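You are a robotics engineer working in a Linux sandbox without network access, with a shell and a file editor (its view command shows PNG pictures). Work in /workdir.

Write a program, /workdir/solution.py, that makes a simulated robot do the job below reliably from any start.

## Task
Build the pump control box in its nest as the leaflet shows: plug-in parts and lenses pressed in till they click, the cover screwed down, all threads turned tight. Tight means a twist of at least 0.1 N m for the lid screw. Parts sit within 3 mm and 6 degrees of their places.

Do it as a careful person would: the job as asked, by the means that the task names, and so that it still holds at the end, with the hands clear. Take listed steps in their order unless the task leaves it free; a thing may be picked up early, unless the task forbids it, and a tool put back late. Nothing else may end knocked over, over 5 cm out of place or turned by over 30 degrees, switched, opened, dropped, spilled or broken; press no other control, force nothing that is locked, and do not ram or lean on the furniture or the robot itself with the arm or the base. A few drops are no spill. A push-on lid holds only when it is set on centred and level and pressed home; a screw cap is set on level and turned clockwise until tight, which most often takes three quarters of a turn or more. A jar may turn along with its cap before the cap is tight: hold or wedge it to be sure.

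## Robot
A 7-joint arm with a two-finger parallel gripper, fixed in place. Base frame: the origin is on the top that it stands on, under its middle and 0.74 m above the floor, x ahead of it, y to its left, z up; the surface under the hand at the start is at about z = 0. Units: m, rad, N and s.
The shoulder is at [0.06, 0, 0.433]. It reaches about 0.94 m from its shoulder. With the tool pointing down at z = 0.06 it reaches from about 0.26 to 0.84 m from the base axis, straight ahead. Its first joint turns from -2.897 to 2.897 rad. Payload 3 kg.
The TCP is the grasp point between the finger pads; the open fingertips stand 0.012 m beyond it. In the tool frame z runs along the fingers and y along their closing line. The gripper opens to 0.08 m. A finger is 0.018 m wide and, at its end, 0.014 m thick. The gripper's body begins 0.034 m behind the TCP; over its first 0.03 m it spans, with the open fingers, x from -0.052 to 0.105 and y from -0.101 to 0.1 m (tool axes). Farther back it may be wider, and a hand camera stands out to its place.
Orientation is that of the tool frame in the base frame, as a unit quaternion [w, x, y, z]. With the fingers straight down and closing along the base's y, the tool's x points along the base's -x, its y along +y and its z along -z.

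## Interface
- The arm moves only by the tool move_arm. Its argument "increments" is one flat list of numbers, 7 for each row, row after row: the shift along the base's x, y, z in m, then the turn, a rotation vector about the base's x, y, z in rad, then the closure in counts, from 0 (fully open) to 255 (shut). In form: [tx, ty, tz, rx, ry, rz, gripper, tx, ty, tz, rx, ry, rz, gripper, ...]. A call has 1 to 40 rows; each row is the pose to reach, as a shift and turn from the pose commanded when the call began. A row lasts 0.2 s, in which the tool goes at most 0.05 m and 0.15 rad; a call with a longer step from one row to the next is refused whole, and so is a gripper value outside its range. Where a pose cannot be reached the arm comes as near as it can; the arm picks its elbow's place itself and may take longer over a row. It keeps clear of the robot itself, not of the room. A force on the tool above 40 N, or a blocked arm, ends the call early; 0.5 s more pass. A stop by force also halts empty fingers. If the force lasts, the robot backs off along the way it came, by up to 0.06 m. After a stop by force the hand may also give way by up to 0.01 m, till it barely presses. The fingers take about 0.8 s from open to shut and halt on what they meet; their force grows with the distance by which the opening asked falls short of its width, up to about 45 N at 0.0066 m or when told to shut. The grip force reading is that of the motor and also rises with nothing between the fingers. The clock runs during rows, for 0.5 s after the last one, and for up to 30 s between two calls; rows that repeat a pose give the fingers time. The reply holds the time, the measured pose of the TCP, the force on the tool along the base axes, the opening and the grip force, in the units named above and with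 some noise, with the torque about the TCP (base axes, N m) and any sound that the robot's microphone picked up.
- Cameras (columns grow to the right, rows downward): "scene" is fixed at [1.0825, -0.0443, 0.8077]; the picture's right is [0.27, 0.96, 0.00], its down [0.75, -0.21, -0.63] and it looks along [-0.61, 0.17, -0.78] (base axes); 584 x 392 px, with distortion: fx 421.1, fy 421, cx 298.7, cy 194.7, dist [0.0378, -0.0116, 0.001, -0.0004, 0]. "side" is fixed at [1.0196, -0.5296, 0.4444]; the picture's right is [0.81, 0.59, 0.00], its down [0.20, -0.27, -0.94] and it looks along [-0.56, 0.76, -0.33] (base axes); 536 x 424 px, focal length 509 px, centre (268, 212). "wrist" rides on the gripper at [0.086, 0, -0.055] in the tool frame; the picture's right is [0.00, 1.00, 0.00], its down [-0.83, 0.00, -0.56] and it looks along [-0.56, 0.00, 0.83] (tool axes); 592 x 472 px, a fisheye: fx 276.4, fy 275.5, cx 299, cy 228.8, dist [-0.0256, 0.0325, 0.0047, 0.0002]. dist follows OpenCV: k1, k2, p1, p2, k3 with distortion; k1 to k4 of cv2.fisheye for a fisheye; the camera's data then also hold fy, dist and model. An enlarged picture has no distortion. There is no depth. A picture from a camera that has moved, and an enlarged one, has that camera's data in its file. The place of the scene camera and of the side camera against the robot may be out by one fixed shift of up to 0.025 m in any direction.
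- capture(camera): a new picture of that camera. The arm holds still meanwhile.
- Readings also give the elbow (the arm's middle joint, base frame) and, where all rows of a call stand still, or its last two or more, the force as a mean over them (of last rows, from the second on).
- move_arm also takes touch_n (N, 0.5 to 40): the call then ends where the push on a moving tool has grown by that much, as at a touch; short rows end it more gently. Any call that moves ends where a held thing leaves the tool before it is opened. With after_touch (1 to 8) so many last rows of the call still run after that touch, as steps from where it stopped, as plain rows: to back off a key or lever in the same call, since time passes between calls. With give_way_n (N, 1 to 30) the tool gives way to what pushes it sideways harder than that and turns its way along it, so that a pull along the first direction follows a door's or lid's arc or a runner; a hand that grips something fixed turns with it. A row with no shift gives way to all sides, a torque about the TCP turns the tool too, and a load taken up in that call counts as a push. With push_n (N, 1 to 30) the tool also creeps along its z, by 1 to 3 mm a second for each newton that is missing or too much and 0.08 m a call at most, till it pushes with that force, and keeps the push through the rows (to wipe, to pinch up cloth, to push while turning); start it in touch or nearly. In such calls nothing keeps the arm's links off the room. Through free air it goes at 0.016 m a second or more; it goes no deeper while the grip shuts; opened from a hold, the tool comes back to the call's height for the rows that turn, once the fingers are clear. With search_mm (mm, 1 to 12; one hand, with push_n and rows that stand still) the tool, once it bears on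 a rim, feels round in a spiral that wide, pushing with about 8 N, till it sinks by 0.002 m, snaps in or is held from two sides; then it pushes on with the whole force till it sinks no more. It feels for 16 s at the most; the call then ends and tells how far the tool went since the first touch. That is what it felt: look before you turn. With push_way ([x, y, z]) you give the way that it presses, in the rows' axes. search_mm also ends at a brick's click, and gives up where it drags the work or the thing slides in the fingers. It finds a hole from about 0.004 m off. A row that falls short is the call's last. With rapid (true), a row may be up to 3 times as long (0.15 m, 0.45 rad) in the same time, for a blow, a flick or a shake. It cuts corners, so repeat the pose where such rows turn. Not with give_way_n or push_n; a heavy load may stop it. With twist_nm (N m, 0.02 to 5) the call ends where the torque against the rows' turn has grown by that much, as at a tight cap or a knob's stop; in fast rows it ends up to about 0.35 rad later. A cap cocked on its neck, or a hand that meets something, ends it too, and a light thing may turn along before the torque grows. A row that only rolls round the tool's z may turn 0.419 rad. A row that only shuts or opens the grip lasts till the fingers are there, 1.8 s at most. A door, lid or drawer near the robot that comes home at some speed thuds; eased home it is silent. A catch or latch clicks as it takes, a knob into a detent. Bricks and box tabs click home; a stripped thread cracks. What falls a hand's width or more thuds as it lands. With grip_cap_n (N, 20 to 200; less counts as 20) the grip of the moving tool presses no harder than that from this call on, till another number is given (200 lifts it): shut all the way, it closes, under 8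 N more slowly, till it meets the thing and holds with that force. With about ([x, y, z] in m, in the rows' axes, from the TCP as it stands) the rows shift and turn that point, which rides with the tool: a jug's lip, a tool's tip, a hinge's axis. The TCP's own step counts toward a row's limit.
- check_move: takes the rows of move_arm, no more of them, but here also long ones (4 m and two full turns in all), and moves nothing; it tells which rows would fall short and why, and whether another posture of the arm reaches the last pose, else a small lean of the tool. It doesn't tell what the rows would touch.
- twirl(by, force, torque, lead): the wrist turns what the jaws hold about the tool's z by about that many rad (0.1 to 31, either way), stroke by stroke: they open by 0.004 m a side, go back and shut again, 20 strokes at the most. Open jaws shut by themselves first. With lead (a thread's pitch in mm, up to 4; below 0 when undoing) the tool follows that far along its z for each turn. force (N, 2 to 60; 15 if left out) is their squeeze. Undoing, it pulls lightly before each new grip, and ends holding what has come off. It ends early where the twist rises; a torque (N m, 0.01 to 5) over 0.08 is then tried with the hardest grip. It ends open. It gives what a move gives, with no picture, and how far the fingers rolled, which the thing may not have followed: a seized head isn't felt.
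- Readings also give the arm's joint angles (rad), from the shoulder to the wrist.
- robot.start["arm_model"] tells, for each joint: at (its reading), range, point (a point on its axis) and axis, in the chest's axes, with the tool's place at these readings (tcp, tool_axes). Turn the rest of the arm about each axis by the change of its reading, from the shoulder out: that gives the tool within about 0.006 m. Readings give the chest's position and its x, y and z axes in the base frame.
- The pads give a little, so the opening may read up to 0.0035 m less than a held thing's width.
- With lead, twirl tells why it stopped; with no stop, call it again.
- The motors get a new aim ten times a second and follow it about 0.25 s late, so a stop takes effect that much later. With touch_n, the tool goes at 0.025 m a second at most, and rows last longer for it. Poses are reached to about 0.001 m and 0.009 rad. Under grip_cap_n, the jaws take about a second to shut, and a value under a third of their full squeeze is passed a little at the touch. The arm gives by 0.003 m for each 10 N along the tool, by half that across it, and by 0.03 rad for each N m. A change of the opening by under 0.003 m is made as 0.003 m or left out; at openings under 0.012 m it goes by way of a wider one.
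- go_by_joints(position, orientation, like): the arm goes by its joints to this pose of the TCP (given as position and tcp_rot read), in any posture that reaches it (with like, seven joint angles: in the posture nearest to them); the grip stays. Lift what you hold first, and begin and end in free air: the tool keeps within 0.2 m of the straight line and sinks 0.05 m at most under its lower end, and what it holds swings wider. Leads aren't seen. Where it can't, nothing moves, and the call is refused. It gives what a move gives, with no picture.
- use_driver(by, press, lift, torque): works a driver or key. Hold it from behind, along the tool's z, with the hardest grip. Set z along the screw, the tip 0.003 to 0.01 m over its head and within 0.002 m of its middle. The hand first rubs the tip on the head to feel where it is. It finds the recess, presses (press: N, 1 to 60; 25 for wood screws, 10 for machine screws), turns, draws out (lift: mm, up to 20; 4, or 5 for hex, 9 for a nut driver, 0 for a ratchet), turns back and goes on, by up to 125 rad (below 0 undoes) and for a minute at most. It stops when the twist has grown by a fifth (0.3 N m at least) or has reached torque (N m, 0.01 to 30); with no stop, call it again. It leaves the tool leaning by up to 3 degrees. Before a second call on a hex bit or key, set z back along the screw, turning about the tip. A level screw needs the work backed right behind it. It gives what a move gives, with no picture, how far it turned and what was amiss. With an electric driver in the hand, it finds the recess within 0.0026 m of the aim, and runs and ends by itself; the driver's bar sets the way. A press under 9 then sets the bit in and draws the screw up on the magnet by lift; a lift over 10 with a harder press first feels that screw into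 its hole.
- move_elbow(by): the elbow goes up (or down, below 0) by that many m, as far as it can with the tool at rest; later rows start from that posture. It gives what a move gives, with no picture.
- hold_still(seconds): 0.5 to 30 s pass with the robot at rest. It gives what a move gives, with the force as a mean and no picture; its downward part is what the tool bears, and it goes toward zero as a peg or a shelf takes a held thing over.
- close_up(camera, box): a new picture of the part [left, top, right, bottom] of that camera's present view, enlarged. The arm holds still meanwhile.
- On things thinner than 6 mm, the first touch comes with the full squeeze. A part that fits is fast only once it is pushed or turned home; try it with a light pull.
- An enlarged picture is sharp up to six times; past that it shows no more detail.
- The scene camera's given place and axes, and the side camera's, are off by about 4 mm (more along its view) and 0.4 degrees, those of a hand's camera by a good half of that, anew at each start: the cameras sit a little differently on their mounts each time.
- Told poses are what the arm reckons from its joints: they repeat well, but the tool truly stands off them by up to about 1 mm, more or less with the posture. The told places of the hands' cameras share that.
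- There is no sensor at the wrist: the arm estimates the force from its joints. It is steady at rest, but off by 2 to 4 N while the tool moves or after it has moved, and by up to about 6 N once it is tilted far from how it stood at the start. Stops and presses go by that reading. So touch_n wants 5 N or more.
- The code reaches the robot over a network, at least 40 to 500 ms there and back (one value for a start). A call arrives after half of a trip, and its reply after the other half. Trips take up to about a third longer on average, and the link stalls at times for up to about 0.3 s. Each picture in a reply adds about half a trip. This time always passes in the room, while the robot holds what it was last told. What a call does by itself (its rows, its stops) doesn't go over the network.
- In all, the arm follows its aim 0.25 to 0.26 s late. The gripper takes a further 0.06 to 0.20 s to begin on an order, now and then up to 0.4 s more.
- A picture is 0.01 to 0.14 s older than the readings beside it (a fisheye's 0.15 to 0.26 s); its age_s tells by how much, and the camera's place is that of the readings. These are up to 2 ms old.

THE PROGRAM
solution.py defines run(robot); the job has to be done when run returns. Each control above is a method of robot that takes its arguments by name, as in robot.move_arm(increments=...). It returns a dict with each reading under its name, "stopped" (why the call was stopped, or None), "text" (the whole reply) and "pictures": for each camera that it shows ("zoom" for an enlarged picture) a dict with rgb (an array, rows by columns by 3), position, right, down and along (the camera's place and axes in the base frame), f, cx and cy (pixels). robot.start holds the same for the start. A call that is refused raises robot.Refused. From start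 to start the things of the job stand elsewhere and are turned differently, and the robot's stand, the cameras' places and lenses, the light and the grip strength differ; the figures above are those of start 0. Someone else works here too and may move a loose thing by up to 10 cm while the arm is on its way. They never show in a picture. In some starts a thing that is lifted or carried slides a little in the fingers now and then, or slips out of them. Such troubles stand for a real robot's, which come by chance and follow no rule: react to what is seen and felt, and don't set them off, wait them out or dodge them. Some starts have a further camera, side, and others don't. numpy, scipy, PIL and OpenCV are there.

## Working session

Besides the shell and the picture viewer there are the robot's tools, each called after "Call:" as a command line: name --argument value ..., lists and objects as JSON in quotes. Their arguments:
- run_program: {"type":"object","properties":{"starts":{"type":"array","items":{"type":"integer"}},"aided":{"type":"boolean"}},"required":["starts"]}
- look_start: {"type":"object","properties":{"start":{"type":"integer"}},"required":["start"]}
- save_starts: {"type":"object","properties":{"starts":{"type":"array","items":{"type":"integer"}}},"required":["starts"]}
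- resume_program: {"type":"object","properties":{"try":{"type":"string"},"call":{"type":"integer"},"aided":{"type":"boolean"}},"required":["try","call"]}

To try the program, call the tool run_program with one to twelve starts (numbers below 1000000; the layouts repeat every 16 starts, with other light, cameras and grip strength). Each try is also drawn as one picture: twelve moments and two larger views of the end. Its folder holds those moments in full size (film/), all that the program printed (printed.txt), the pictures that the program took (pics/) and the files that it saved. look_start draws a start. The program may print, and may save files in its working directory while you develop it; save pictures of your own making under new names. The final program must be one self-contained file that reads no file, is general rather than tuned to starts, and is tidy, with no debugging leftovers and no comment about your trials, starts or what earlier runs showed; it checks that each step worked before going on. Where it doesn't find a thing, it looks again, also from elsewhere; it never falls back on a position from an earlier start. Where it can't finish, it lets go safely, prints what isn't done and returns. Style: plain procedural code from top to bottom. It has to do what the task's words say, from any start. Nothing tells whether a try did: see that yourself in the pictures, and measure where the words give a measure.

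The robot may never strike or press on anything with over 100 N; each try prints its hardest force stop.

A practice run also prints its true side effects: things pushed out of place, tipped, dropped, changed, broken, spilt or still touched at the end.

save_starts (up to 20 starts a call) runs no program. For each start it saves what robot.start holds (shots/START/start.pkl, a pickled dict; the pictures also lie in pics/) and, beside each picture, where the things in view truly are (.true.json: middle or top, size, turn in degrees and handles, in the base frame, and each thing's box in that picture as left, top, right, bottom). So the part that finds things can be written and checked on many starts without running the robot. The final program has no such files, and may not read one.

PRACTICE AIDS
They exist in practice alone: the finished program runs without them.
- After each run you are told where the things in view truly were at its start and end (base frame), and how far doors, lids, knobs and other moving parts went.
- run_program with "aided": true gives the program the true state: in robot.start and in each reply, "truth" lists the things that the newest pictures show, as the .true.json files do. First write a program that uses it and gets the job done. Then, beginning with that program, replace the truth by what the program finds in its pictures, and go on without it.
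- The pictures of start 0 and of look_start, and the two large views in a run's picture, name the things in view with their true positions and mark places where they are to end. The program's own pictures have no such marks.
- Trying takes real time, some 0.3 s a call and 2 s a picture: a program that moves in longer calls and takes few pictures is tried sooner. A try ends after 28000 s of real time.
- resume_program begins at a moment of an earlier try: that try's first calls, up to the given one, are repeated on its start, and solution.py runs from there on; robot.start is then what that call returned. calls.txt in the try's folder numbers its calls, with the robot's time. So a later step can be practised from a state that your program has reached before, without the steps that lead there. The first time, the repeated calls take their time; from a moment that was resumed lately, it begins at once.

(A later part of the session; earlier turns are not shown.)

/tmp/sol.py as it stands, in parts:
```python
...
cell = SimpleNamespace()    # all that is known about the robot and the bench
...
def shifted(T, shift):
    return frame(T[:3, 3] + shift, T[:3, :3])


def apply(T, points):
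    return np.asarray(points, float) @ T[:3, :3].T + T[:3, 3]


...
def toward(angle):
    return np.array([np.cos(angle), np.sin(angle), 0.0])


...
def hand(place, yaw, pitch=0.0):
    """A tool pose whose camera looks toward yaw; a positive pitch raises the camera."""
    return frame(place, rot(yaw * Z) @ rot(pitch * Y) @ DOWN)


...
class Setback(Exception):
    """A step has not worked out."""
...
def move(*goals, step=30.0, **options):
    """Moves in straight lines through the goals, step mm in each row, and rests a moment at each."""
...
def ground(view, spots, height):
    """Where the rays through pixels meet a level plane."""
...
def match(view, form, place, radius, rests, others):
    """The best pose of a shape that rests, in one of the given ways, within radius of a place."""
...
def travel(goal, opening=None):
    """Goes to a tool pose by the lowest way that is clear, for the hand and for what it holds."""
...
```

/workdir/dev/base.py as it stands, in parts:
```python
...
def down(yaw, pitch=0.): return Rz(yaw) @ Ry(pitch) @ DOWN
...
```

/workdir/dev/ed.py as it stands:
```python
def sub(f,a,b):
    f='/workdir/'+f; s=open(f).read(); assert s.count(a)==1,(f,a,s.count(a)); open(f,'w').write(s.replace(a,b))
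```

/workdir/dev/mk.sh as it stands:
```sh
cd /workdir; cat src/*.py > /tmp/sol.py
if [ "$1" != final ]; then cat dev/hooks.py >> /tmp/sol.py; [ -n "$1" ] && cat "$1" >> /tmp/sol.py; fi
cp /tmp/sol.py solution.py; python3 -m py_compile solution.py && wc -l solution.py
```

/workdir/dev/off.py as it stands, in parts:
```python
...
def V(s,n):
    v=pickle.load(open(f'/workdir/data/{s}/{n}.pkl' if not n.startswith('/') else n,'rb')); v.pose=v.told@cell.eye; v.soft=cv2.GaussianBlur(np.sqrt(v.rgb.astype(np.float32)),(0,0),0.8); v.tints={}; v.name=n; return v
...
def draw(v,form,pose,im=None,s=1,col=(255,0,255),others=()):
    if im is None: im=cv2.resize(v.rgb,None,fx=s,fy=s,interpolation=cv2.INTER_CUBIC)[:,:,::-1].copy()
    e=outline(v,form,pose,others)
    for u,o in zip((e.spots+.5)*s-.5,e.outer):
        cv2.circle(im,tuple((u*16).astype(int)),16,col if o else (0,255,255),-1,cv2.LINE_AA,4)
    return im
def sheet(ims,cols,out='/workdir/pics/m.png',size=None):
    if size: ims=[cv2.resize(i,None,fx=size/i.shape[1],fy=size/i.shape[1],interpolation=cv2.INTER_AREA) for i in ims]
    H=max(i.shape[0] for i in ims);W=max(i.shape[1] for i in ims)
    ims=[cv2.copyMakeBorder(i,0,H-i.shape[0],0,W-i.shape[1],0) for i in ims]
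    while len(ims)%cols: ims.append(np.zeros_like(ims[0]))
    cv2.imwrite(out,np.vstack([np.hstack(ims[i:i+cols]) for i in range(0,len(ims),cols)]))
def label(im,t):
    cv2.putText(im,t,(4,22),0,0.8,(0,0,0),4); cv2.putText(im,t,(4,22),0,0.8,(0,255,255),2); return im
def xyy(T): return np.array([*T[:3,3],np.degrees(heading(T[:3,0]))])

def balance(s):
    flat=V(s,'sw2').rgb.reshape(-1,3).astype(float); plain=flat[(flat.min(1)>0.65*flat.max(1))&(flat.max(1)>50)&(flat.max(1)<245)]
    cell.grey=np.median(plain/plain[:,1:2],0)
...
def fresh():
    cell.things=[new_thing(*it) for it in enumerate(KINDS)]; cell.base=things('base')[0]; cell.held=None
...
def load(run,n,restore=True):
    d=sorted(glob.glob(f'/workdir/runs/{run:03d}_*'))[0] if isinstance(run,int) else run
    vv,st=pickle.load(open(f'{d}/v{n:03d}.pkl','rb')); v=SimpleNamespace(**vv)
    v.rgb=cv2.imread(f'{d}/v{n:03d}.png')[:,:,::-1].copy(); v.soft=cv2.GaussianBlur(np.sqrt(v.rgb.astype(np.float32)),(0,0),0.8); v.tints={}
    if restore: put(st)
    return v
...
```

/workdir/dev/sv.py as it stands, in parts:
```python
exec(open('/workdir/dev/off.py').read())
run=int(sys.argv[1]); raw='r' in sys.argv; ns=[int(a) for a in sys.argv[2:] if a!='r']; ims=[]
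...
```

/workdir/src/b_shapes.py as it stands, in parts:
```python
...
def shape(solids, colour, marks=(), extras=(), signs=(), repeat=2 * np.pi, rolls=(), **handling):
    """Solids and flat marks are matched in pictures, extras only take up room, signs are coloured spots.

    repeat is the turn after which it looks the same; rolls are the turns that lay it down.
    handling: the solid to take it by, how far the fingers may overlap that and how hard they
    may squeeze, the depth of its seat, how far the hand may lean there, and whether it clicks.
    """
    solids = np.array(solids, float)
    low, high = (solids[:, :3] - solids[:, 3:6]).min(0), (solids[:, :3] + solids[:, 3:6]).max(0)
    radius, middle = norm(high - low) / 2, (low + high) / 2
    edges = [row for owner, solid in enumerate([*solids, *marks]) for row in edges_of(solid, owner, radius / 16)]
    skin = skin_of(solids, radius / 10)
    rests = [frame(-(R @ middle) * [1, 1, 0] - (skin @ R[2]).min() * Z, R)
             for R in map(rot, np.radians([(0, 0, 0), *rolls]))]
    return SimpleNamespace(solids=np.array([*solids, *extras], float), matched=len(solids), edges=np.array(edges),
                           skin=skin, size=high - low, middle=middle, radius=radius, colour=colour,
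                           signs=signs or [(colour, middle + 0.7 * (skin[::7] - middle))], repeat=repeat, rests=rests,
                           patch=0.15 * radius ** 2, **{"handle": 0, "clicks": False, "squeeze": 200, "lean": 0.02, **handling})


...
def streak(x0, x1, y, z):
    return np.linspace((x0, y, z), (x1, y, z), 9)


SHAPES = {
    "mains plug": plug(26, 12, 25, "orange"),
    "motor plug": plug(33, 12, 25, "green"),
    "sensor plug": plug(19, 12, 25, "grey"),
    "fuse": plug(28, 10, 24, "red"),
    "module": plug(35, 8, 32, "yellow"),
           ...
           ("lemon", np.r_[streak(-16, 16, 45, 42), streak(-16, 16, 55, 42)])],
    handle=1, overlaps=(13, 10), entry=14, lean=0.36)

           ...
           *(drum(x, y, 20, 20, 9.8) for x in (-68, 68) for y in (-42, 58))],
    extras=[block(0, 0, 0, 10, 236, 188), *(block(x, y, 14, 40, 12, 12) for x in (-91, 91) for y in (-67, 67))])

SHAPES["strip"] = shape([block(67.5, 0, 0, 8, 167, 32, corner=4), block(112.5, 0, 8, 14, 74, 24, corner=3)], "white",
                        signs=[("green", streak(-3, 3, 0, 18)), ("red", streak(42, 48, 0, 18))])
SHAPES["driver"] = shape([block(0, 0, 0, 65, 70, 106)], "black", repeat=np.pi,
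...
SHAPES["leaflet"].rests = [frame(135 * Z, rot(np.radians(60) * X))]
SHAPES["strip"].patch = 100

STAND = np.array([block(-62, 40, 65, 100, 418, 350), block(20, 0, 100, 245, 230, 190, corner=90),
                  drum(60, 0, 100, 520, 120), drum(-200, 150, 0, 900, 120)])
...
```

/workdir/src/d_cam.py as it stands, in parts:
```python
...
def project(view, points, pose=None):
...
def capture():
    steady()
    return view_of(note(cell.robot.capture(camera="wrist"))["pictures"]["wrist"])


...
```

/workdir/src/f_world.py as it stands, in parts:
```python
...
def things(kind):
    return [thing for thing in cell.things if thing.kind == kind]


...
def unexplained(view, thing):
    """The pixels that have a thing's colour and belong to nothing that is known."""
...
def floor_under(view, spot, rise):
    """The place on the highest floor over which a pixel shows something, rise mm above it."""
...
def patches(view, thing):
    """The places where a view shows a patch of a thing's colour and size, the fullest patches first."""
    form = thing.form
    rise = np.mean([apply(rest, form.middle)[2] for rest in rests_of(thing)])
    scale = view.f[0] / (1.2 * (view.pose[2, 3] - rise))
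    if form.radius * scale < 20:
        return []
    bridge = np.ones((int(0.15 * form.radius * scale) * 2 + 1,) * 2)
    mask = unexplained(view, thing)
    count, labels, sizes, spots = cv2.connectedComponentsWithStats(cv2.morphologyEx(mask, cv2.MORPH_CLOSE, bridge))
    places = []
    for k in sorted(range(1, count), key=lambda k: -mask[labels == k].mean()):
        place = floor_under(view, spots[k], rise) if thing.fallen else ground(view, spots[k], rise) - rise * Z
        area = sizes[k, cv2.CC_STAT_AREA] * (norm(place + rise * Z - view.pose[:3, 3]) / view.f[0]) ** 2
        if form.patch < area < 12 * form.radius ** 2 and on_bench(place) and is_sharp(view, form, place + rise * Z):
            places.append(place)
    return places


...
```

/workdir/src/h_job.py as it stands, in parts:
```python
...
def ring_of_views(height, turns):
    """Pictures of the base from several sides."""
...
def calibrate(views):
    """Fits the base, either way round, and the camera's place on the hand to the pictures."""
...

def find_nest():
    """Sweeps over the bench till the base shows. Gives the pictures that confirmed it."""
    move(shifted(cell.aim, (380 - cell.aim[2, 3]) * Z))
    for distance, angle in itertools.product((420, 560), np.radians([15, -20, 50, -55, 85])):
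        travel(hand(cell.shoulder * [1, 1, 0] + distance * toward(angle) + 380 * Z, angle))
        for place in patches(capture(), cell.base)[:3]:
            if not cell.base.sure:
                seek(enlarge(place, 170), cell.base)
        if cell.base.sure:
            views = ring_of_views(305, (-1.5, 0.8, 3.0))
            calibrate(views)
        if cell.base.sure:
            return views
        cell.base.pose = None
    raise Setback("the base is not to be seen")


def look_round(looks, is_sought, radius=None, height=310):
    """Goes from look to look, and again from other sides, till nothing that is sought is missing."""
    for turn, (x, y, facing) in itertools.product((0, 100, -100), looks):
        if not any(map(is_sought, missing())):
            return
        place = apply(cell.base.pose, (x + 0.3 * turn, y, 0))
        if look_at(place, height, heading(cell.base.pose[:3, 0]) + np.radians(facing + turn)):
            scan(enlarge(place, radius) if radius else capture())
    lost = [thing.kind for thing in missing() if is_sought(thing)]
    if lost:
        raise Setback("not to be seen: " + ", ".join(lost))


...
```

View /workdir/pics/m.png

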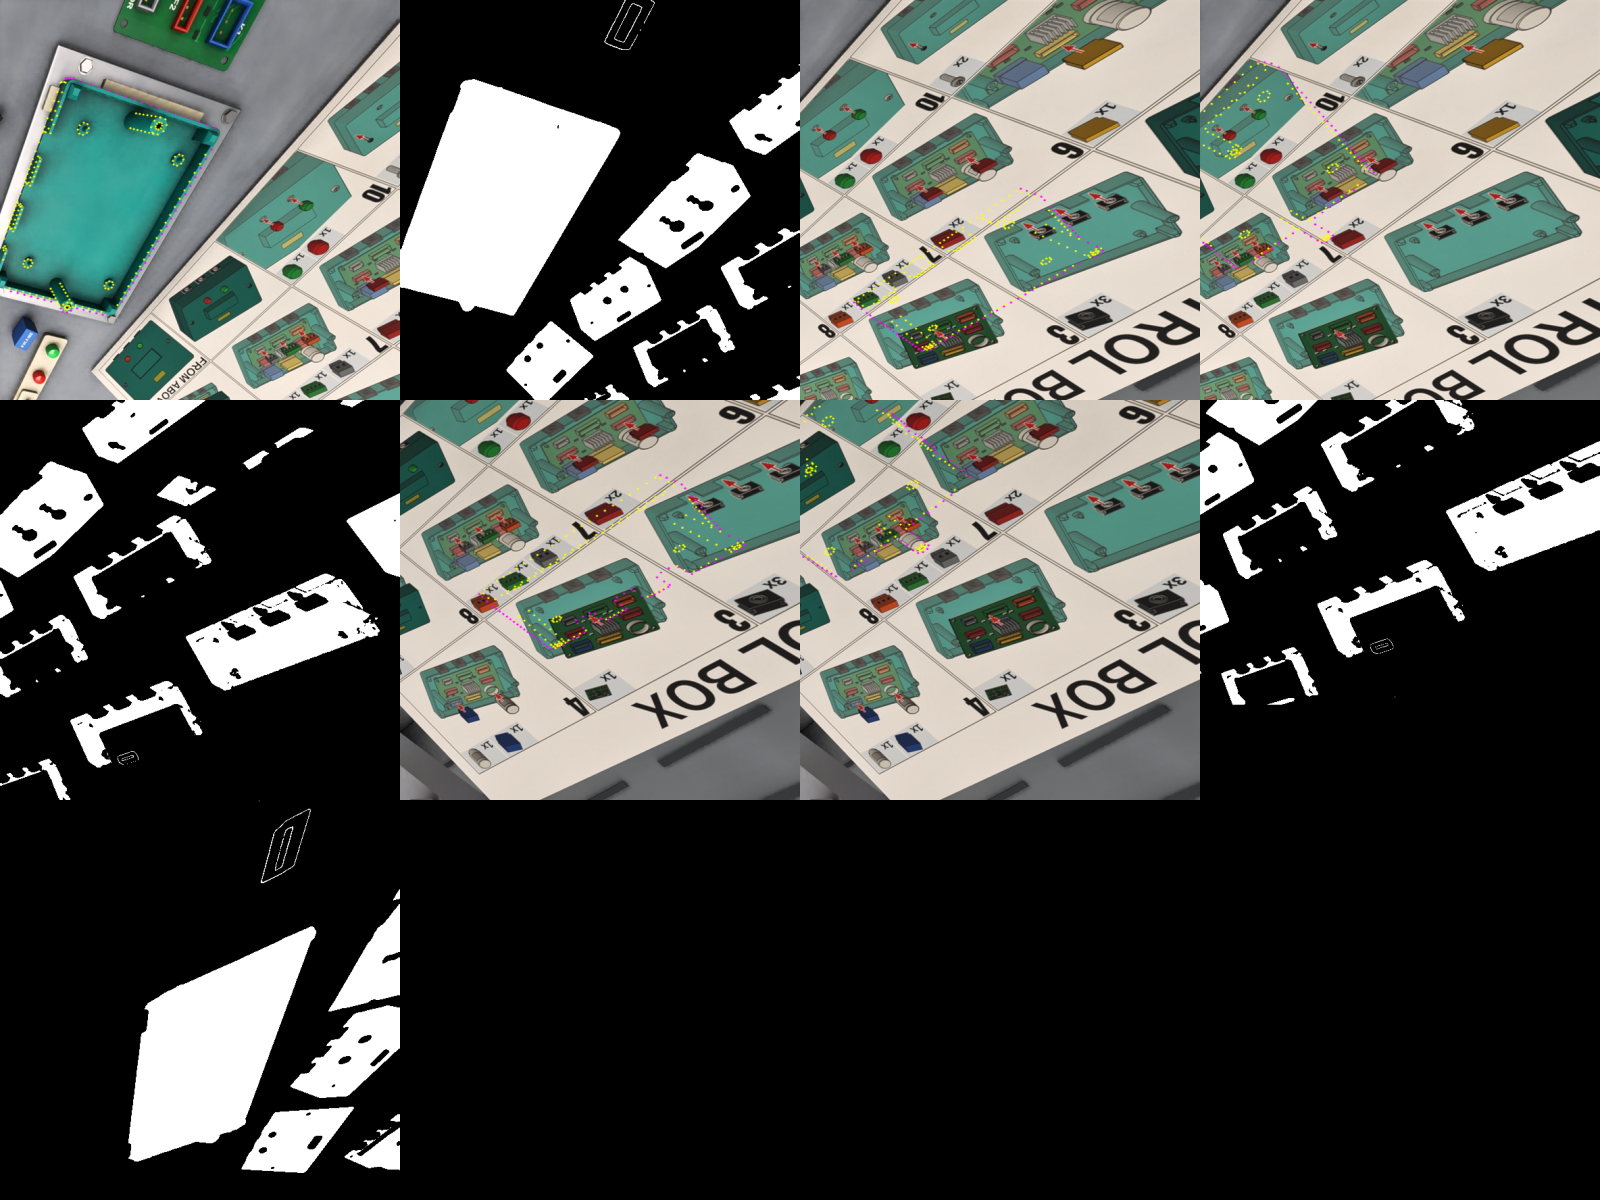

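```bash
cd /workdir; python3 - <<'E'
exec(open('dev/ed.py').read())
sub('src/b_shapes.py','''patch=0.15 * radius ** 2, **{"handle": 0, "clicks": False, "squeeze": 200, "lean": 0.02, **handling})''',
'''**{"patch": 0.15 * radius ** 2, "gaps": 0.3 * radius, "handle": 0, "clicks": False,
                              "squeeze": 200, "lean": 0.02, **handling})''')
sub('src/b_shapes.py','''    repeat is the turn after which it looks the same; rolls are the turns that lay it down.
''','''    repeat is the turn after which it looks the same; rolls are the turns that lay it down;
    patch is the least area of its colour, which may have gaps of some width.
''')
sub('src/b_shapes.py','''    handle=1, overlaps=(13, 10), entry=14''','''    patch=8000, gaps=6, handle=1, overlaps=(13, 10), entry=14''')
sub('src/b_shapes.py','''for y in (-67, 67))])''','''for y in (-67, 67))],
    patch=22000, gaps=6)''')
sub('src/b_shapes.py','''streak(42, 48, 0, 18))])''','''streak(42, 48, 0, 18))], patch=100)''')
sub('src/b_shapes.py','''SHAPES["strip"].patch = 100
''','')
sub('src/f_world.py','int(0.15 * form.radius * scale) * 2 + 1','int(form.gaps / 2 * scale) * 2 + 1')
sub('src/f_world.py',''', the fullest patches first."""''','''."""''')
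sub('src/f_world.py','''    mask = unexplained(view, thing)
    count, labels, sizes, spots = cv2.connectedComponentsWithStats(cv2.morphologyEx(mask, cv2.MORPH_CLOSE, bridge))
    places = []
    for k in sorted(range(1, count), key=lambda k: -mask[labels == k].mean()):
        place = floor_under(view, spots[k], rise) if thing.fallen else ground(view, spots[k], rise) - rise * Z
        area = sizes[k, cv2.CC_STAT_AREA] * (''','''    _, _, sizes, spots = cv2.connectedComponentsWithStats(cv2.morphologyEx(unexplained(view, thing), cv2.MORPH_CLOSE, bridge))
    places = []
    for area, spot in zip(sizes[1:, cv2.CC_STAT_AREA], spots[1:]):
        place = floor_under(view, spot, rise) if thing.fallen else ground(view, spot, rise) - rise * Z
        area = area * (''')
s=open('src/h_job.py').read(); a=s.index('def find_nest'); b=s.index('def look_round')
open('src/h_job.py','w').write(s[:a]+'''def find_nest():
    """Sweeps over the bench till something like the base shows, and makes sure from above. Gives those pictures."""
    form, others = cell.base.form, [(STAND, np.eye(4))]
    move(shifted(cell.aim, (380 - cell.aim[2, 3]) * Z))
    for distance, angle in itertools.product((420, 560), np.radians([25, -10, 55, -50, 85])):
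        travel(hand(cell.shoulder * [1, 1, 0] + distance * toward(angle) + 380 * Z, angle))
        view = capture()
        found = [match(view, form, place, 50, form.rests, others) for place in patches(view, cell.base)]
        for result in sorted(found, key=lambda result: -result.support)[:2]:
            cell.base.pose = result.pose
            views = ring_of_views(305, (0.8, -1.5, 3.0))
            if views:
                cell.base.pose = match(views[0], form, result.pose[:3, 3], 30, form.rests, others).pose
                calibrate(views)
            if cell.base.sure:
                return views
            cell.base.pose = None
    raise Setback("the base is not to be seen")


'''+s[b:])
E
ls data/2 | tr '\n' ' '; cat > /tmp/a.py <<'E'
exec(open('/workdir/dev/off.py').read())
form=SHAPES['base']; others=[(STAND,np.eye(4))]
for s in range(16):
    fresh(); balance(s); cell.eye=np.eye(4); o=[]
    for n in ('sw1','sw2','sw3'):
        v=V(s,n); v.tool=v.told@inv(cell.mount); v.gap=80
        o.append(' '.join(f'{xyy(r.pose)[[0,1,3]].round()}{r.support:.2f}' for r in [match(v,form,p,50,form.rests,others) for p in patches(v,cell.base)]))
    print(s,' | '.join(o))
E
python3 /tmp/a.py
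```

```text
cal0.pkl cal0.png cal1.pkl cal1.png cal2.pkl cal2.png cal3.pkl cal3.png calls.txt drv5.pkl drv5.png drv6.pkl drv6.png film film.png leaf.pkl leaf.png pics printed.txt solution.py st0.pkl st0.png st1.pkl st1.png st2.pkl st2.png st3.pkl st3.png st4.pkl st4.png st5.pkl st5.png st6.pkl st6.png sw0.pkl sw0.png sw1.pkl sw1.png sw2.pkl sw2.png sw3.pkl sw3.png truth.pkl z1_cable-grommet_255.pkl z1_cable-grommet_255.png z2_cable-grommet_191.pkl z2_cable-grommet_191.png z4_fuse-carrier_684.pkl z4_fuse-carrier_684.png z4_green-lamp-lens_625.pkl z4_green-lamp-lens_625.png z4_mains-plug_611.pkl z4_mains-plug_611.png z4_motor-plug_668.pkl z4_motor-plug_668.png z4_motor-relay_607.pkl z4_motor-relay_607.png z4_program-module_614.pkl z4_program-module_614.png z4_sensor-plug_628.pkl z4_sensor-plug_628.png z5_fuse-carrier_844.pkl z5_fuse-carrier_844.png z5_lid-screw_715.pkl z5_lid-screw_715.png z5_plug-in-capacitor_760.pkl z5_plug-in-capacitor_760.png z6_red-lamp-lens_670.pkl z6_red-lamp-lens_670.png 0 [450. 259.  -0.]0.43 | [446. 263.   0.]0.49 | [-36. 324.  10.]0.28
1 [ 251.  255. -127.]0.37 [ 495. -121.  -45.]0.46 | [ 207.  280. -127.]0.30 | [251. 279. -37.]0.33
2 [452. 258.  -0.]0.45 | [ 31. 429. 103.]0.24 [446. 264.   0.]0.46 | [ 11. 404.  12.]0.28
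3 [449. 261.   0.]0.56 | [-25. 393.  24.]0.28 [450. 262.   0.]0.52 | [-17. 387.  24.]0.29
4 [449. 257.   0.]0.51 | [448. 262.   0.]0.50 | [-67. 326.  51.]0.27
5 [449. 266.  -1.]0.63 | [ -8. 401. 173.]0.24 [446. 262.  -0.]0.53 | [ -8. 395.  -5.]0.32
6 [450. 258.  -0.]0.49 | [-28. 382.  17.]0.37 [449. 262.  -0.]0.52 | [-26. 374.  17.]0.29
7 [448. 262.  -0.]0.52 | [   0.  348. -111.]0.47 [445. 263.  -0.]0.50 | [-10. 372. -21.]0.26
8 [263. 265. -41.]0.31 [ 502. -131.  -45.]0.60 | [261. 265. 139.]0.26 | [267. 267. 139.]0.35
9 [449. 259.   0.]0.50 | [448. 263.   0.]0.51 | 
10 [452. 265.   0.]0.47 | [ -4. 333. -78.]0.37 [445. 266.   0.]0.47 | [-62. 319. 102.]0.29
11 [450. 263.  -0.]0.49 | [  -3.  370. -166.]0.24 [443. 266.   0.]0.50 | [  8. 394. 108.]0.29
12 [453. 261.   0.]0.48 | [449. 266.   0.]0.51 | [  -5.  322. -168.]0.27
13 [453. 257.  -0.]0.43 | [446. 264.   0.]0.47 | [ -39.  305. -154.]0.35
14 [432. -59. -45.]0.59 | [ 127.  297. -150.]0.35 | [140. 330. -60.]0.28
15 [ 502. -125.  -45.]0.52 | [230. 232.  39.]0.31 | [231. 271. -50.]0.30
```

```bash
cd /workdir; sh dev/mk.sh
```

```text
1447 solution.py
```

Call:
run_program --starts '[2]'

```text
start 2: the program ran to its end; ended at 3007 s after 1687 calls; force stops 0; side effects: none; picture: runs/022_start2/film.png
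truly, at the start (base frame, m): cable grommet middle [0.401, 0.135, 0.009], turned -35.0 degrees; cable grommet middle [0.255, 0.172, 0.009], turned 11.0 degrees; cable grommet middle [0.191, 0.127, 0.009], turned -12.0 degrees; control board middle [0.232, 0.275, 0.014], turned 0.0 degrees; control box cover middle [0.008, 0.404, 0.029], turned 12.0 degrees; mains plug middle [0.611, 0.164, 0.013], turned -24.0 degrees; motor plug middle [0.668, 0.192, 0.013], turned 26.0 degrees; sensor plug middle [0.628, 0.05, 0.013], turned -16.0 degrees; fuse carrier middle [0.684, 0.123, 0.012], turned 16.0 degrees; fuse carrier middle [0.844, 0.099, 0.012], turned 18.0 degrees; motor relay middle [0.607, 0.252, 0.018], turned -11.0 degrees; program module middle [0.614, 0.124, 0.016], turned 9.0 degrees; plug-in capacitor middle [0.76, 0.23, 0.022], turned -16.0 degrees; green lamp lens middle [0.625, 0.3, 0.014], turned 0.0 degrees; red lamp lens middle [0.67, 0.3, 0.014], turned 0.0 degrees; lid screw middle [0.715, 0.3, 0.016], turned 0.0 degrees
truly, at the end (base frame, m): cable grommet middle [0.404, 0.191, 0.023], turned 0.0 degrees; cable grommet middle [0.45, 0.191, 0.023], turned 0.0 degrees; cable grommet middle [0.497, 0.191, 0.023], turned -180.0 degrees; control board middle [0.45, 0.274, 0.034], turned 0.0 degrees; control box cover middle [0.45, 0.265, 0.061], turned 0.0 degrees; mains plug middle [0.405, 0.234, 0.035], turned 0.0 degrees; motor plug middle [0.45, 0.234, 0.035], turned 0.0 degrees; sensor plug middle [0.497, 0.234, 0.036], turned 0.0 degrees; fuse carrier middle [0.496, 0.27, 0.035], turned 0.0 degrees; fuse carrier middle [0.405, 0.27, 0.036], turned 0.0 degrees; motor relay middle [0.498, 0.308, 0.041], turned 0.0 degrees; program module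 middle [0.451, 0.31, 0.038], turned 0.0 degrees; plug-in capacitor middle [0.404, 0.306, 0.044], turned 10.0 degrees; green lamp lens middle [0.625, 0.3, 0.014], turned 0.0 degrees; red lamp lens middle [0.67, 0.3, 0.014], turned 0.0 degrees; lid screw middle [0.715, 0.3, 0.016], turned 0.0 degrees
t 0 
 740 c400 take gap 36.7 
 748 c404    fit line_up cover v403 0.80/0.79 [-0.  -0.2  1.   0.   0.1  0. ]
 748 c404    fit line_up cover v403 0.80/0.79 [-0.  -0.2  5.   0.   0.1  0. ]
 748 c404    fit line_up base v403 0.00/0.00 [0. 0. 0. 0. 0. 0.]
 757 c408 press 6  z [449.7 264.8  89. ] F [-1.9 -2.7  4. ] 
 757 c408 feel_in proud 1.6 
 759 c409 press 12 {'rounds': 2} z [450. 265.  89.] F [-3.3 -3.4  9.2] 
 762 c410 press 12 {'rounds': 2} z [450.1 265.1  89. ] F [-3.  -3.4  9.6] 
 764 c411 press 3 {'rounds': 1} z [449.8 264.9  89. ] F [-1.5 -1.  -0.1] 
 769 c416    fit height_over_seat cover v415 0.79/0.92 [-0.   0.8  1.4  0.3  0.2 -0.1]
 769 c416    fit height_over_seat cover v415 0.79/0.92 [-0.   0.8 -2.6  0.2  0.2 -0.1]
 769 c416 height_over_seat 2.0 
 778 c420 press 6  z [449.  264.9 102.6] F [-3.  -2.1  5. ] 
 780 c421 press 15 {'rounds': 2} z [449.1 265.  102.5] F [-6.2 -4.3 16.1] 
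 783 c422 press 15 {'rounds': 2} z [449.2 265.  102.5] F [-6.2 -4.3 15.8] 
 785 c423 press 3 {'rounds': 1} z [449.  264.9 102.6] F [-2.1 -1.7  1.5] 
 788 c426    fit height_over_seat cover v425 0.79/0.89 [ 0.1  0.9  1.4  0.2  0.3 -0. ]
 788 c426    fit height_over_seat cover v425 0.79/0.89 [ 0.1  0.9 -2.6  0.3  0.3 -0. ]
 788 c426 height_over_seat 2.2 
 800 c434 press 6  z [449.3 264.3 102.6] F [-2.5 -2.4  7.9] 
 803 c435 press 15 {'rounds': 2} z [449.4 264.3 102.5] F [-5.  -4.1 15.8] 
 805 c436 press 15 {'rounds': 2} z [449.4 264.3 102.5] F [-4.4 -3.7 13.4] 
 808 c437 press 3 {'rounds': 1} z [449.2 264.3 102.6] F [-1.8 -1.9  4.4] 
 811 c440    fit height_over_seat cover v439 0.80/0.89 [ 0.1  0.9  1.3  0.1  0.2 -0. ]
 811 c440    fit height_over_seat cover v439 0.80/0.89 [ 0.1  0.9 -2.7  0.1  0.2 -0. ]
 811 c440 height_over_seat 1.8 
 823 c446 press 6  z [449.9 264.7 102.5] F [-0.7 -2.6  5.3] 
 825 c447 press 15 {'rounds': 2} z [449.9 264.7 102.4] F [-3.3 -4.2 13.2] 
 827 c448 press 15 {'rounds': 2} z [449.9 264.7 102.4] F [-4.1 -4.8 16.2] 
 830 c449 press 3 {'rounds': 1} z [449.8 264.7 102.5] F [-0.4 -2.1  2. ] 
cover: it is not home
cover: not to be seen: cover
cover: not to be seen: cover
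cover: not to be seen: cover
cover: not to be seen: cover
cover: not to be seen: cover
cover: not to be seen: cover
cover: not to be seen: cover
cover: not to be seen: cover
cover: not to be seen: cover
cover: not to be seen: cover
cover: not to be seen: cover
Stopped, as the cover cannot be built in. Not built in: cover, screw, screw, green lens, red lens.
3007 c1688 END real 2263
```

```bash
cd /workdir; awk '{print}' runs/022_start2/printed.txt | cut -c1-230 | sed -n 1,95p
```

```text
  26 c15    fit calibrate base v7 0.90/1.00 [-2.2  0.7 -0.1  0.   0.  -0.1]
  26 c15    fit calibrate base v7 0.68/1.00 [ 2.2 -0.6 -0.1  0.   0.  -0.1]
  26 c15 calibrate 3 base [449.4 265.2  -0.1  -0.1] eye [ 1.7  0.8 -3.3] [-0.14, 0.06, 0.03] mounts [ 85.7   0.4 -55.2  86.1  -0.8 -55.3  85.1  -0.  -55. ] 
  32 c18 scan v17 cover[  8 403   0  12]; leaflet[456 485 135 -11]; board[232 275   0   0]; strip[626 299   0   0]; green lens[626 299   4   0]; red lens[671 299   4   0]; screw[716 299   4   0]; screw[761 299   4   0] (1.6s)
  52 c29 scan v28 driver[860 284   0   0] (0.2s)
  55 c32 scan v31 motor plug[668 193   0  26]; fuse[ 683  123    0 -164]; fuse[844  99   0  18]; capacitor[759 231   0  -2] (7.2s)
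  66 c35 scan v34 relay[606 252   0 -11] (6.1s)
  75 c38 scan v37 module[ 614  124    0 -171]; mains plug[611 164   0 -23]; sensor plug[628  50   0 164] (6.2s)
  91 c43 scan v42 grommet[254 173   0  10]; grommet[191 127   0 167]; grommet[401 135   0 143] (3.4s)
 117 c58    fit calibrate base v7 0.84/0.95 [0.  0.1 0.  0.  0.  0. ]
 117 c58    fit calibrate base v7 0.60/0.95 [-0. -0.  0.  0.  0. -0.]
 117 c58 calibrate 7 base [449.5 265.2  -0.   -0.1] eye [ 1.2  0.9 -3.1] [-0.12, 0.12, 0.06] mounts [ 85.7   0.4 -55.2  86.1  -0.8 -55.3  85.1  -0.  -55. ] 
 117 c58 ==== grommet real 90
 117 c58 choose_grip grommet at [400.6 135.2   0.  143.1] yaw -37 pitch 0 w 11 d 12 open 23 askew False final True short 0 
 120 c61 choose_grip grommet at [400.8 135.5   0.  145.5] yaw -35 pitch 0 w 11 d 12 open 23 askew False final True short 0 
 128 c65 take gap 10.7 
 132 c68    fit line_up grommet v67 0.75/0.68 [-1.5 -0.  -0.3  0.1  0.4 -0.1]
 132 c68    fit line_up grommet v67 0.55/0.68 [-1.1 -0.   0.9  0.1  0.7 -0.1]
 132 c68    fit line_up base v67 0.77/0.37 [-0.   0.1  0.5  0.   0.   0. ]
 143 c73 press 6  z [402.4 190.7  31.7] F [-1.4 -0.3  5.7] 
 143 c73 feel_in proud -0.9 
 146 c74 press 12 {'rounds': 2} z [402.6 190.8  31.6] F [-3.3 -1.5 11.1] 
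 148 c75 press 12 {'rounds': 2} z [402.8 190.8  31.6] F [-2.9 -0.3 13.3] 
 151 c76 press 3 {'rounds': 1} z [402.3 190.6  31.6] F [-1.7 -0.7  5.2] 
 156 c81    fit height_over_seat grommet v80 0.77/0.88 [-0.1  0.2 -1.4  0.1  0.  -0.1]
 156 c81    fit height_over_seat grommet v80 0.58/0.96 [-0.2  0.2 -1.1  0.  -0.   0.2]
 156 c81 height_over_seat -1.4 
 156 c81 ==== grommet real 123
 156 c81 choose_grip grommet at [254.1 172.8   0.   10.4] yaw 10 pitch 10 w 11 d 12 open 23 askew False final True short 0 
 160 c84 choose_grip grommet at [254.2 172.3   0.   10.7] yaw 11 pitch 10 w 11 d 12 open 23 askew False final True short 0 
 168 c88 take gap 10.4 
 172 c91    fit line_up grommet v90 0.78/0.63 [ 0.9 -0.1 -0.5  0.1 -0.1 -0.1]
 172 c91    fit line_up grommet v90 0.49/0.61 [ 1.8 -0.   0.5  0.1 -0.4  0. ]
 172 c91    fit line_up base v90 0.86/0.28 [-0.4 -0.3 -0.1  0.   0.  -0.3]
 183 c96 press 6  z [449.1 190.8  31.4] F [-0.8  0.2  6.5] 
 183 c96 feel_in proud -0.9 
 186 c97 press 12 {'rounds': 2} z [449.2 190.9  31.4] F [-1.9 -0.2  9.5] 
 188 c98 press 12 {'rounds': 2} z [449.1 190.9  31.4] F [-1.1 -1.7 12.1] 
 191 c99 press 3 {'rounds': 1} z [449.1 190.8  31.4] F [-0.5  1.3  3.5] 
 196 c104    fit height_over_seat grommet v103 0.76/0.82 [ 0.3  0.4 -1.   0.1 -0.2 -0.2]
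 196 c104    fit height_over_seat grommet v103 0.76/0.82 [ 0.3  0.4 -4.9  0.1 -0.2 -0.2]
 196 c104 height_over_seat -1.0 
 196 c104 ==== grommet real 156
 196 c104 choose_grip grommet at [190.5 126.7   0.  167.6] yaw 168 pitch -20 w 11 d 8 open 23 askew False final True short 0 
 206 c109 choose_grip grommet at [190.6 126.8   0.  167.6] yaw 168 pitch -20 w 11 d 8 open 23 askew False final True short 0 
 214 c113 take gap 10.4 
 222 c117    fit line_up grommet v116 0.82/0.58 [ 0.9 -0.1 -0.4 -0.1 -0.3  0.1]
 222 c117    fit line_up grommet v116 0.70/0.62 [-0.8 -0.1  4.2 -0.  -2.8  0.1]
 222 c117    fit line_up base v116 0.72/0.35 [ 1.  -0.1 -0.2  0.   0.  -0.2]
 232 c123 press 6  z [488.  190.8  53.5] F [-1.2 -0.8  5. ] 
 239 c124    >> stopped in row 9: it sank and bears again, or is held from two sides; the commanded pose is now the measured one  [490.2 190.   35.5] gap 10.4 [-2.7  1.3  2.9]
 239 c124 press 9 {'rounds': 1, 'search_mm': 3} z [490.2 190.   35.5] F [-2.7  1.3  2.9] 
 239 c124 feel_in proud -0.4 
 241 c125 press 12 {'rounds': 2} z [490.7 190.1  35.5] F [-3.8  0.8 11.1] 
 244 c126 press 12 {'rounds': 2} z [490.7 190.2  35.3] F [-3.   2.2 10.6] 
 246 c127 press 3 {'rounds': 1} z [490.7 190.   35.3] F [-1.7  1.4  1.4] 
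 251 c132    fit height_over_seat grommet v131 0.75/0.94 [ 0.2  0.2  0.5  0.1 -0.   0.6]
 251 c132    fit height_over_seat grommet v131 0.75/0.94 [ 0.2  0.2 -3.5  0.1  0.   0.5]
 251 c132 height_over_seat 0.5 
 251 c132 ==== board real 196
 251 c132 choose_grip board at [231.6 275.8   0.    0.1] yaw 0 pitch 0 w 20 d 14 open 32 askew False final True short 0 
 256 c135 choose_grip board at [231.4 274.9   0.    0.2] yaw 0 pitch 0 w 20 d 14 open 32 askew False final True short 0 
 263 c139 take gap 19.8 
 269 c143    fit line_up board v142 0.87/0.77 [ 0.7 -0.4 -0.5 -0.2  0.4  0.1]
 269 c143    fit line_up board v142 0.86/0.77 [ 0.7 -0.4  3.5 -0.2  0.4  0.1]
 269 c143    fit line_up base v142 0.88/0.33 [-0.6 -0.4 -0.2  0.   0.   0.5]
 280 c148 press 6  z [449.5 269.   45.2] F [-1.8 -0.6  5.2] 
 280 c148 feel_in proud -0.7 
 282 c149 press 12 {'rounds': 2} z [449.6 269.   45.2] F [-1.4 -0.7  9.5] 
 285 c150 press 12 {'rounds': 2} z [449.6 269.   45.1] F [-2.9 -0.9 11. ] 
 287 c151 press 3 {'rounds': 1} z [449.7 269.   45.1] F [-2.  -1.1  4.5] 
 293 c156    fit height_over_seat board v155 0.80/0.89 [ 0.5  0.2 -0.8  0.2 -0.3 -0.4]
 293 c156    fit height_over_seat board v155 0.80/0.89 [ 0.5  0.2 -4.7  0.3 -0.3 -0.3]
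 293 c156 height_over_seat -0.1 
 293 c156 ==== relay real 243
 293 c156 choose_grip relay at [606.8 252.5   0.  -10.1] yaw -10 pitch 0 w 17 d 14 open 29 askew False final True short 0 
 298 c160 choose_grip relay at [606.4 252.    0.  -10.6] yaw -11 pitch 0 w 17 d 14 open 29 askew False final True short 0 
 307 c164 take gap 16.4 (1.7s)
 311 c167    fit line_up relay v166 0.80/0.77 [ 1.9  0.1 -0.2 -0.1 -5.6  0. ]
 311 c167    fit line_up relay v166 0.79/0.76 [ 2.   0.1  3.7  0.  -5.8 -0. ]
 311 c167    fit line_up board v166 0.89/0.64 [-0.1  0.2  0.3  0.   0.   0.2]
 318 c170 press 6  z [497.9 306.7  62.3] F [-3.1  0.5  5.5] 
 318 c170 feel_in proud 6.2 
 323 c172 press 16 {'rounds': 2} z [498.5 307.   60.4] F [-4.8 -2.  15.5] 
 325 c173    >> None snap [499.  307.5  57.1] gap 16.4 [-9.1 -4.8 29.6]
 328 c174 press 30 {'rounds': 2} z [499.  307.7  57. ] F [-10.   -5.4  32.2] 
 330 c175 press 3 {'rounds': 1} z [497.8 307.1  57.3] F [0.6 0.3 3.4] 
 336 c180    fit height_over_seat relay v179 0.80/0.85 [-0.5  0.2  3.4 -0.   0.7 -0.1]
 336 c180    fit height_over_seat relay v179 0.80/0.85 [-0.5  0.1 -0.6 -0.   0.7 -0.1]
 336 c180 height_over_seat 3.4 
 336 c180 ==== capacitor real 292
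 336 c180 choose_grip capacitor at [758.9 230.1   0.  -11.4] yaw -15 pitch 0 w 28 d 14 open 40 askew False final True short 0 
 340 c183 choose_grip capacitor at [759.  230.4   0.  -11.8] yaw -15 pitch 0 w 28 d 14 open 40 askew False final True short 0 
 347 c187 take gap 26.8 
 353 c190    fit line_up capacitor v189 0.72/0.76 [ 0.8  0.   1.7 -0.2 -5.  -0. ]
```

```bash
cd /workdir; cut -c1-150 runs/022_start2/printed.txt | sed -n 96,215p | grep -v "choose_grip\|press 3 " | awk '!(/fit line_up/ && last==$5 && lastf==$4) && !(/fit height/ && lastf==$4) {print} {last=$5; lastf=$4}'
```

```text
 353 c190    fit line_up capacitor v189 0.43/0.78 [  3.8  -0.    2.4  -0.5 -10.9   0. ]
 353 c190    fit line_up board v189 0.84/0.73 [-0.5 -0.2  0.  -0.  -0.  -0.1]
 366 c197 press 6  z [405.8 305.3  65.2] F [-1.5 -0.6  5.7] 
 366 c197 feel_in proud 4.2 
 368 c198 press 16 {'rounds': 2} z [406.3 305.7  64.2] F [-4.7 -3.1 17. ] 
 371 c199 press 30 {'rounds': 2} z [406.5 306.1  64.1] F [-7.8 -4.2 28.9] 
 378 c205    fit height_over_seat capacitor v204 0.85/0.89 [-0.1  0.5  3.5 -0.3 -0.4 -0. ]
 378 c205 height_over_seat 3.5 
 387 c209 press 6  z [403.5 304.6  79.1] F [-2.5 -2.6  5. ] 
 389 c210 press 16 {'rounds': 2} z [403.9 305.1  78.8] F [-5.1 -5.2 18.1] 
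 392 c211    >> None snap [403.4 304.8  77.9] gap 0.0 [-8.  -8.  29.1]
 392 c211 press 30 {'rounds': 2} z [403.4 304.8  77.9] F [-8.  -8.  29.1] 
 397 c215    fit height_over_seat capacitor v214 0.82/0.89 [-0.5  0.4  2.7 -0.7  0.1  0.1]
 397 c215 height_over_seat 2.3 
 397 c215 ==== module real 370
 409 c222 take gap 7.3 
 413 c225    fit line_up module v224 0.88/0.71 [ 0.5  0.3  0.5  0.3 -0.8  0.1]
 413 c225    fit line_up board v224 0.86/0.86 [ 1.2  0.4 -0.1 -0.  -0.  -0.1]
 420 c228 press 6  z [451.4 309.1  57.6] F [-2.1 -0.9  5.7] 
 420 c228 feel_in proud 7.0 
 422 c229 press 16 {'rounds': 2} z [451.6 309.3  56.6] F [-6.8 -3.7 16. ] 
 425 c230    >> None snap [451.9 309.5  51.4] gap 7.3 [-8.1 -5.3 29.8]
 427 c231 press 30 {'rounds': 2} z [451.9 309.6  51.4] F [-9.  -5.6 29.4] 
 435 c237    fit height_over_seat module v236 0.87/0.89 [ 0.2 -1.   1.5 -2.1 -0.2  0.1]
 435 c237 height_over_seat 1.5 
 435 c237 ==== fuse real 417
 447 c244 take gap 9.4 
 452 c247    fit line_up fuse v246 0.84/0.68 [-0.5 -0.  -0.8  0.2 -0.5 -0.1]
 452 c247    fit line_up board v246 0.89/0.51 [-0.3  0.1 -0.   0.   0.   0.1]
 461 c252 press 6  z [495.3 269.   52.8] F [-1.9 -0.4  5.3] 
 461 c252 feel_in proud 4.5 
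 463 c253    >> None snap [495.7 269.1  48.7] gap 9.4 [-2.8 -4.2 16.4]
 466 c254 press 16 {'rounds': 2} z [495.7 269.1  48.7] F [-1.3 -2.3 15.7] 
 473 c260    fit height_over_seat fuse v259 0.73/0.85 [ 0.7 -0.   1.2 -0.1  0.4 -0.2]
 473 c260 height_over_seat 1.2 
 473 c260 ==== fuse real 459
 485 c267 take gap 9.6 
 509 c280 take gap 9.4 (3.1s)
 513 c283    fit line_up fuse v282 0.86/0.68 [-0.2  0.   2.2 -0.1 -3.  -0. ]
 513 c283    fit line_up board v282 0.84/0.56 [ 0.  -0.3 -0.2  0.   0.   0. ]
 520 c286 press 6  z [405.6 269.   56.7] F [-3.6 -0.6  6.1] 
 530 c287    >> stopped in row 9: it sank and bears again, or is held from two sides; the commanded pose is now the measured one  [405.  267.3  52.6] 
 530 c287 press 9 {'rounds': 1, 'search_mm': 3} z [405.  267.3  52.6] F [-3.3 -1.2  0. ] 
 530 c287 feel_in proud 5.1 
 536 c292    fit height_over_seat fuse v291 0.81/0.87 [-0.2 -0.4  3.7 -1.   0.1 -1.6]
 536 c292 height_over_seat 3.7 
 548 c297    >> None snap [403.9 270.   60.1] gap 0.0 [-3.3 -1.3  6.5]
 548 c297 press 6  z [403.9 270.   60.1] F [-3.3 -1.3  6.5] 
 553 c301    fit height_over_seat fuse v300 0.66/0.74 [ 0.4 -0.3  1.1  0.2  0.1  0.1]
 553 c301 height_over_seat 4.4 
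 553 c301 ==== sensor plug real 552
 566 c308 take gap 11.2 
 570 c311    fit line_up sensor plug v310 0.83/0.54 [-1.6  0.1 -0.7 -0.   5.1 -0. ]
 570 c311    fit line_up board v310 0.89/0.43 [0.2 0.7 0.1 0.  0.  0.1]
 577 c314 press 6  z [497.3 233.6  55.4] F [-1.5 -0.5  5.5] 
 577 c314 feel_in proud 6.5 
 582 c316    >> None snap [498.2 233.8  50.2] gap 11.2 [-2.1 -2.2 16.2]
 582 c316 press 16 {'rounds': 2} z [498.2 233.8  50.2] F [-2.1 -2.2 16.2] 
 590 c322    fit height_over_seat sensor plug v321 0.72/0.83 [ 0.6  0.3  2.5  0.1 -0.2  0. ]
 590 c322 height_over_seat 2.6 
 590 c322 ==== motor plug real 593
 601 c329 take gap 11.2 
 605 c332    fit line_up motor plug v331 0.88/0.71 [-1.4  0.2  1.2  0.1  1.3 -0.1]
 605 c332    fit line_up board v331 0.87/0.56 [-1.1  0.2  0.   0.   0.   0. ]
 612 c335 press 6  z [450.9 234.   56.2] F [-3.9 -1.7  6. ] 
 619 c336    >> stopped in row 9: it sank and bears again, or is held from two sides; the commanded pose is now the measured one  [449.3 231.5  55. ] 
 619 c336 press 9 {'rounds': 1, 'search_mm': 3} z [449.3 231.5  55. ] F [-0.7  0.1  0. ] 
motor plug: it does not go in
 627 c340    >> stopped in row 7: the force on the tool changed by as much as was asked; the commanded pose now lies on the row's line, as far along a
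 642 c351 take gap 11.2 
 646 c354    fit line_up motor plug v353 0.87/0.70 [-0.4 -0.   0.4 -0.2  1.5 -0. ]
 646 c354    fit line_up board v353 0.87/0.54 [ 0.8 -1.7  0.1  0.   0.   0. ]
 653 c357 press 6  z [450.5 232.2  55.7] F [-1.  -2.6  5.9] 
 660 c358    >> stopped in row 9: it sank and bears again, or is held from two sides; the commanded pose is now the measured one  [447.4 232.5  54. ] 
 660 c358 press 9 {'rounds': 1, 'search_mm': 3} z [447.4 232.5  54. ] F [-1.  -1.6  0.9] 
 660 c358 feel_in proud 6.3 
 665 c360 press 16 {'rounds': 2} z [447.8 232.6  52.5] F [-2.9 -3.8 15.5] 
 668 c361    >> None snap [448.4 232.9  48.6] gap 11.2 [-5.9 -6.2 30.5]
 670 c362 press 30 {'rounds': 2} z [448.6 233.1  48.6] F [-5.8 -5.8 27. ] 
 678 c368    fit height_over_seat motor plug v367 0.74/0.86 [-0.7  0.9  2.2 -0.3  0.  -0.3]
 678 c368 height_over_seat 2.3 
 678 c368 ==== mains plug real 720
 689 c375 take gap 11.2 
```

View /workdir/runs/022_start2/film.png

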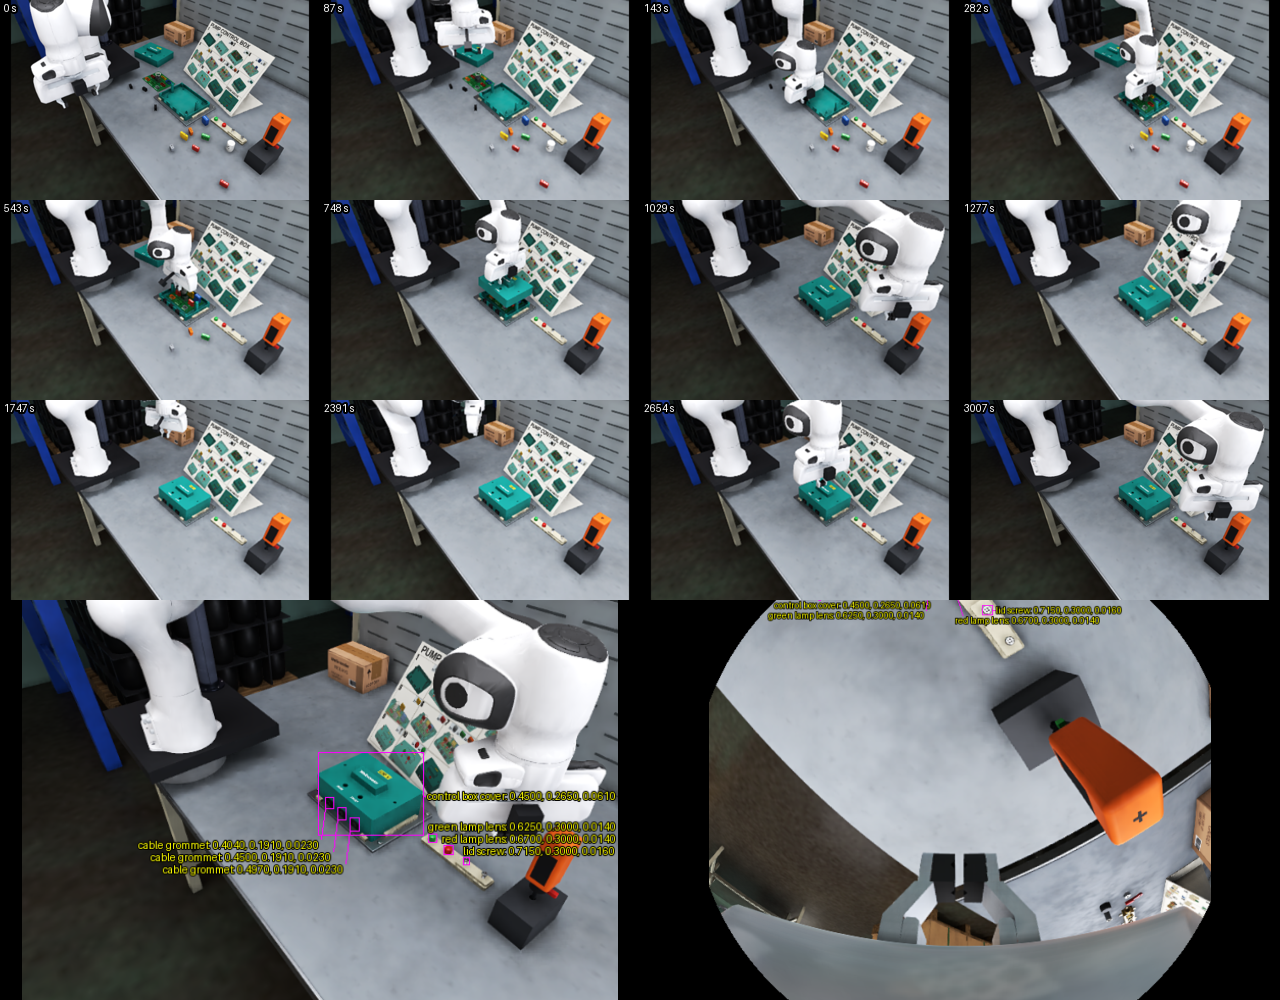

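```bash
cd /workdir; cat > /tmp/a.py <<'E'
exec(open('/workdir/dev/off.py').read())
ims=[]
for n,k in ((166,0),(189,0),(310,0),(179,'relay'),(300,'fuse'),(321,'sensor plug')):
    v=load(22,n); 
    if k==0: t=cell.held; T=v.tool@cell.grip
    else: t=[t for t in things(k) if not t.done][0]; T=t.pose
    im=draw(v,t.form,T,s=3); c=(project(v,apply(T,t.form.middle))*3).astype(int); c=np.clip(c,330,1776-330)
    ims.append(label(im[c[1]-330:c[1]+330,c[0]-330:c[0]+330].copy(),'v%d'%n))
sheet(ims,3,size=560)
E
python3 /tmp/a.py
```

```text
(no output)
```

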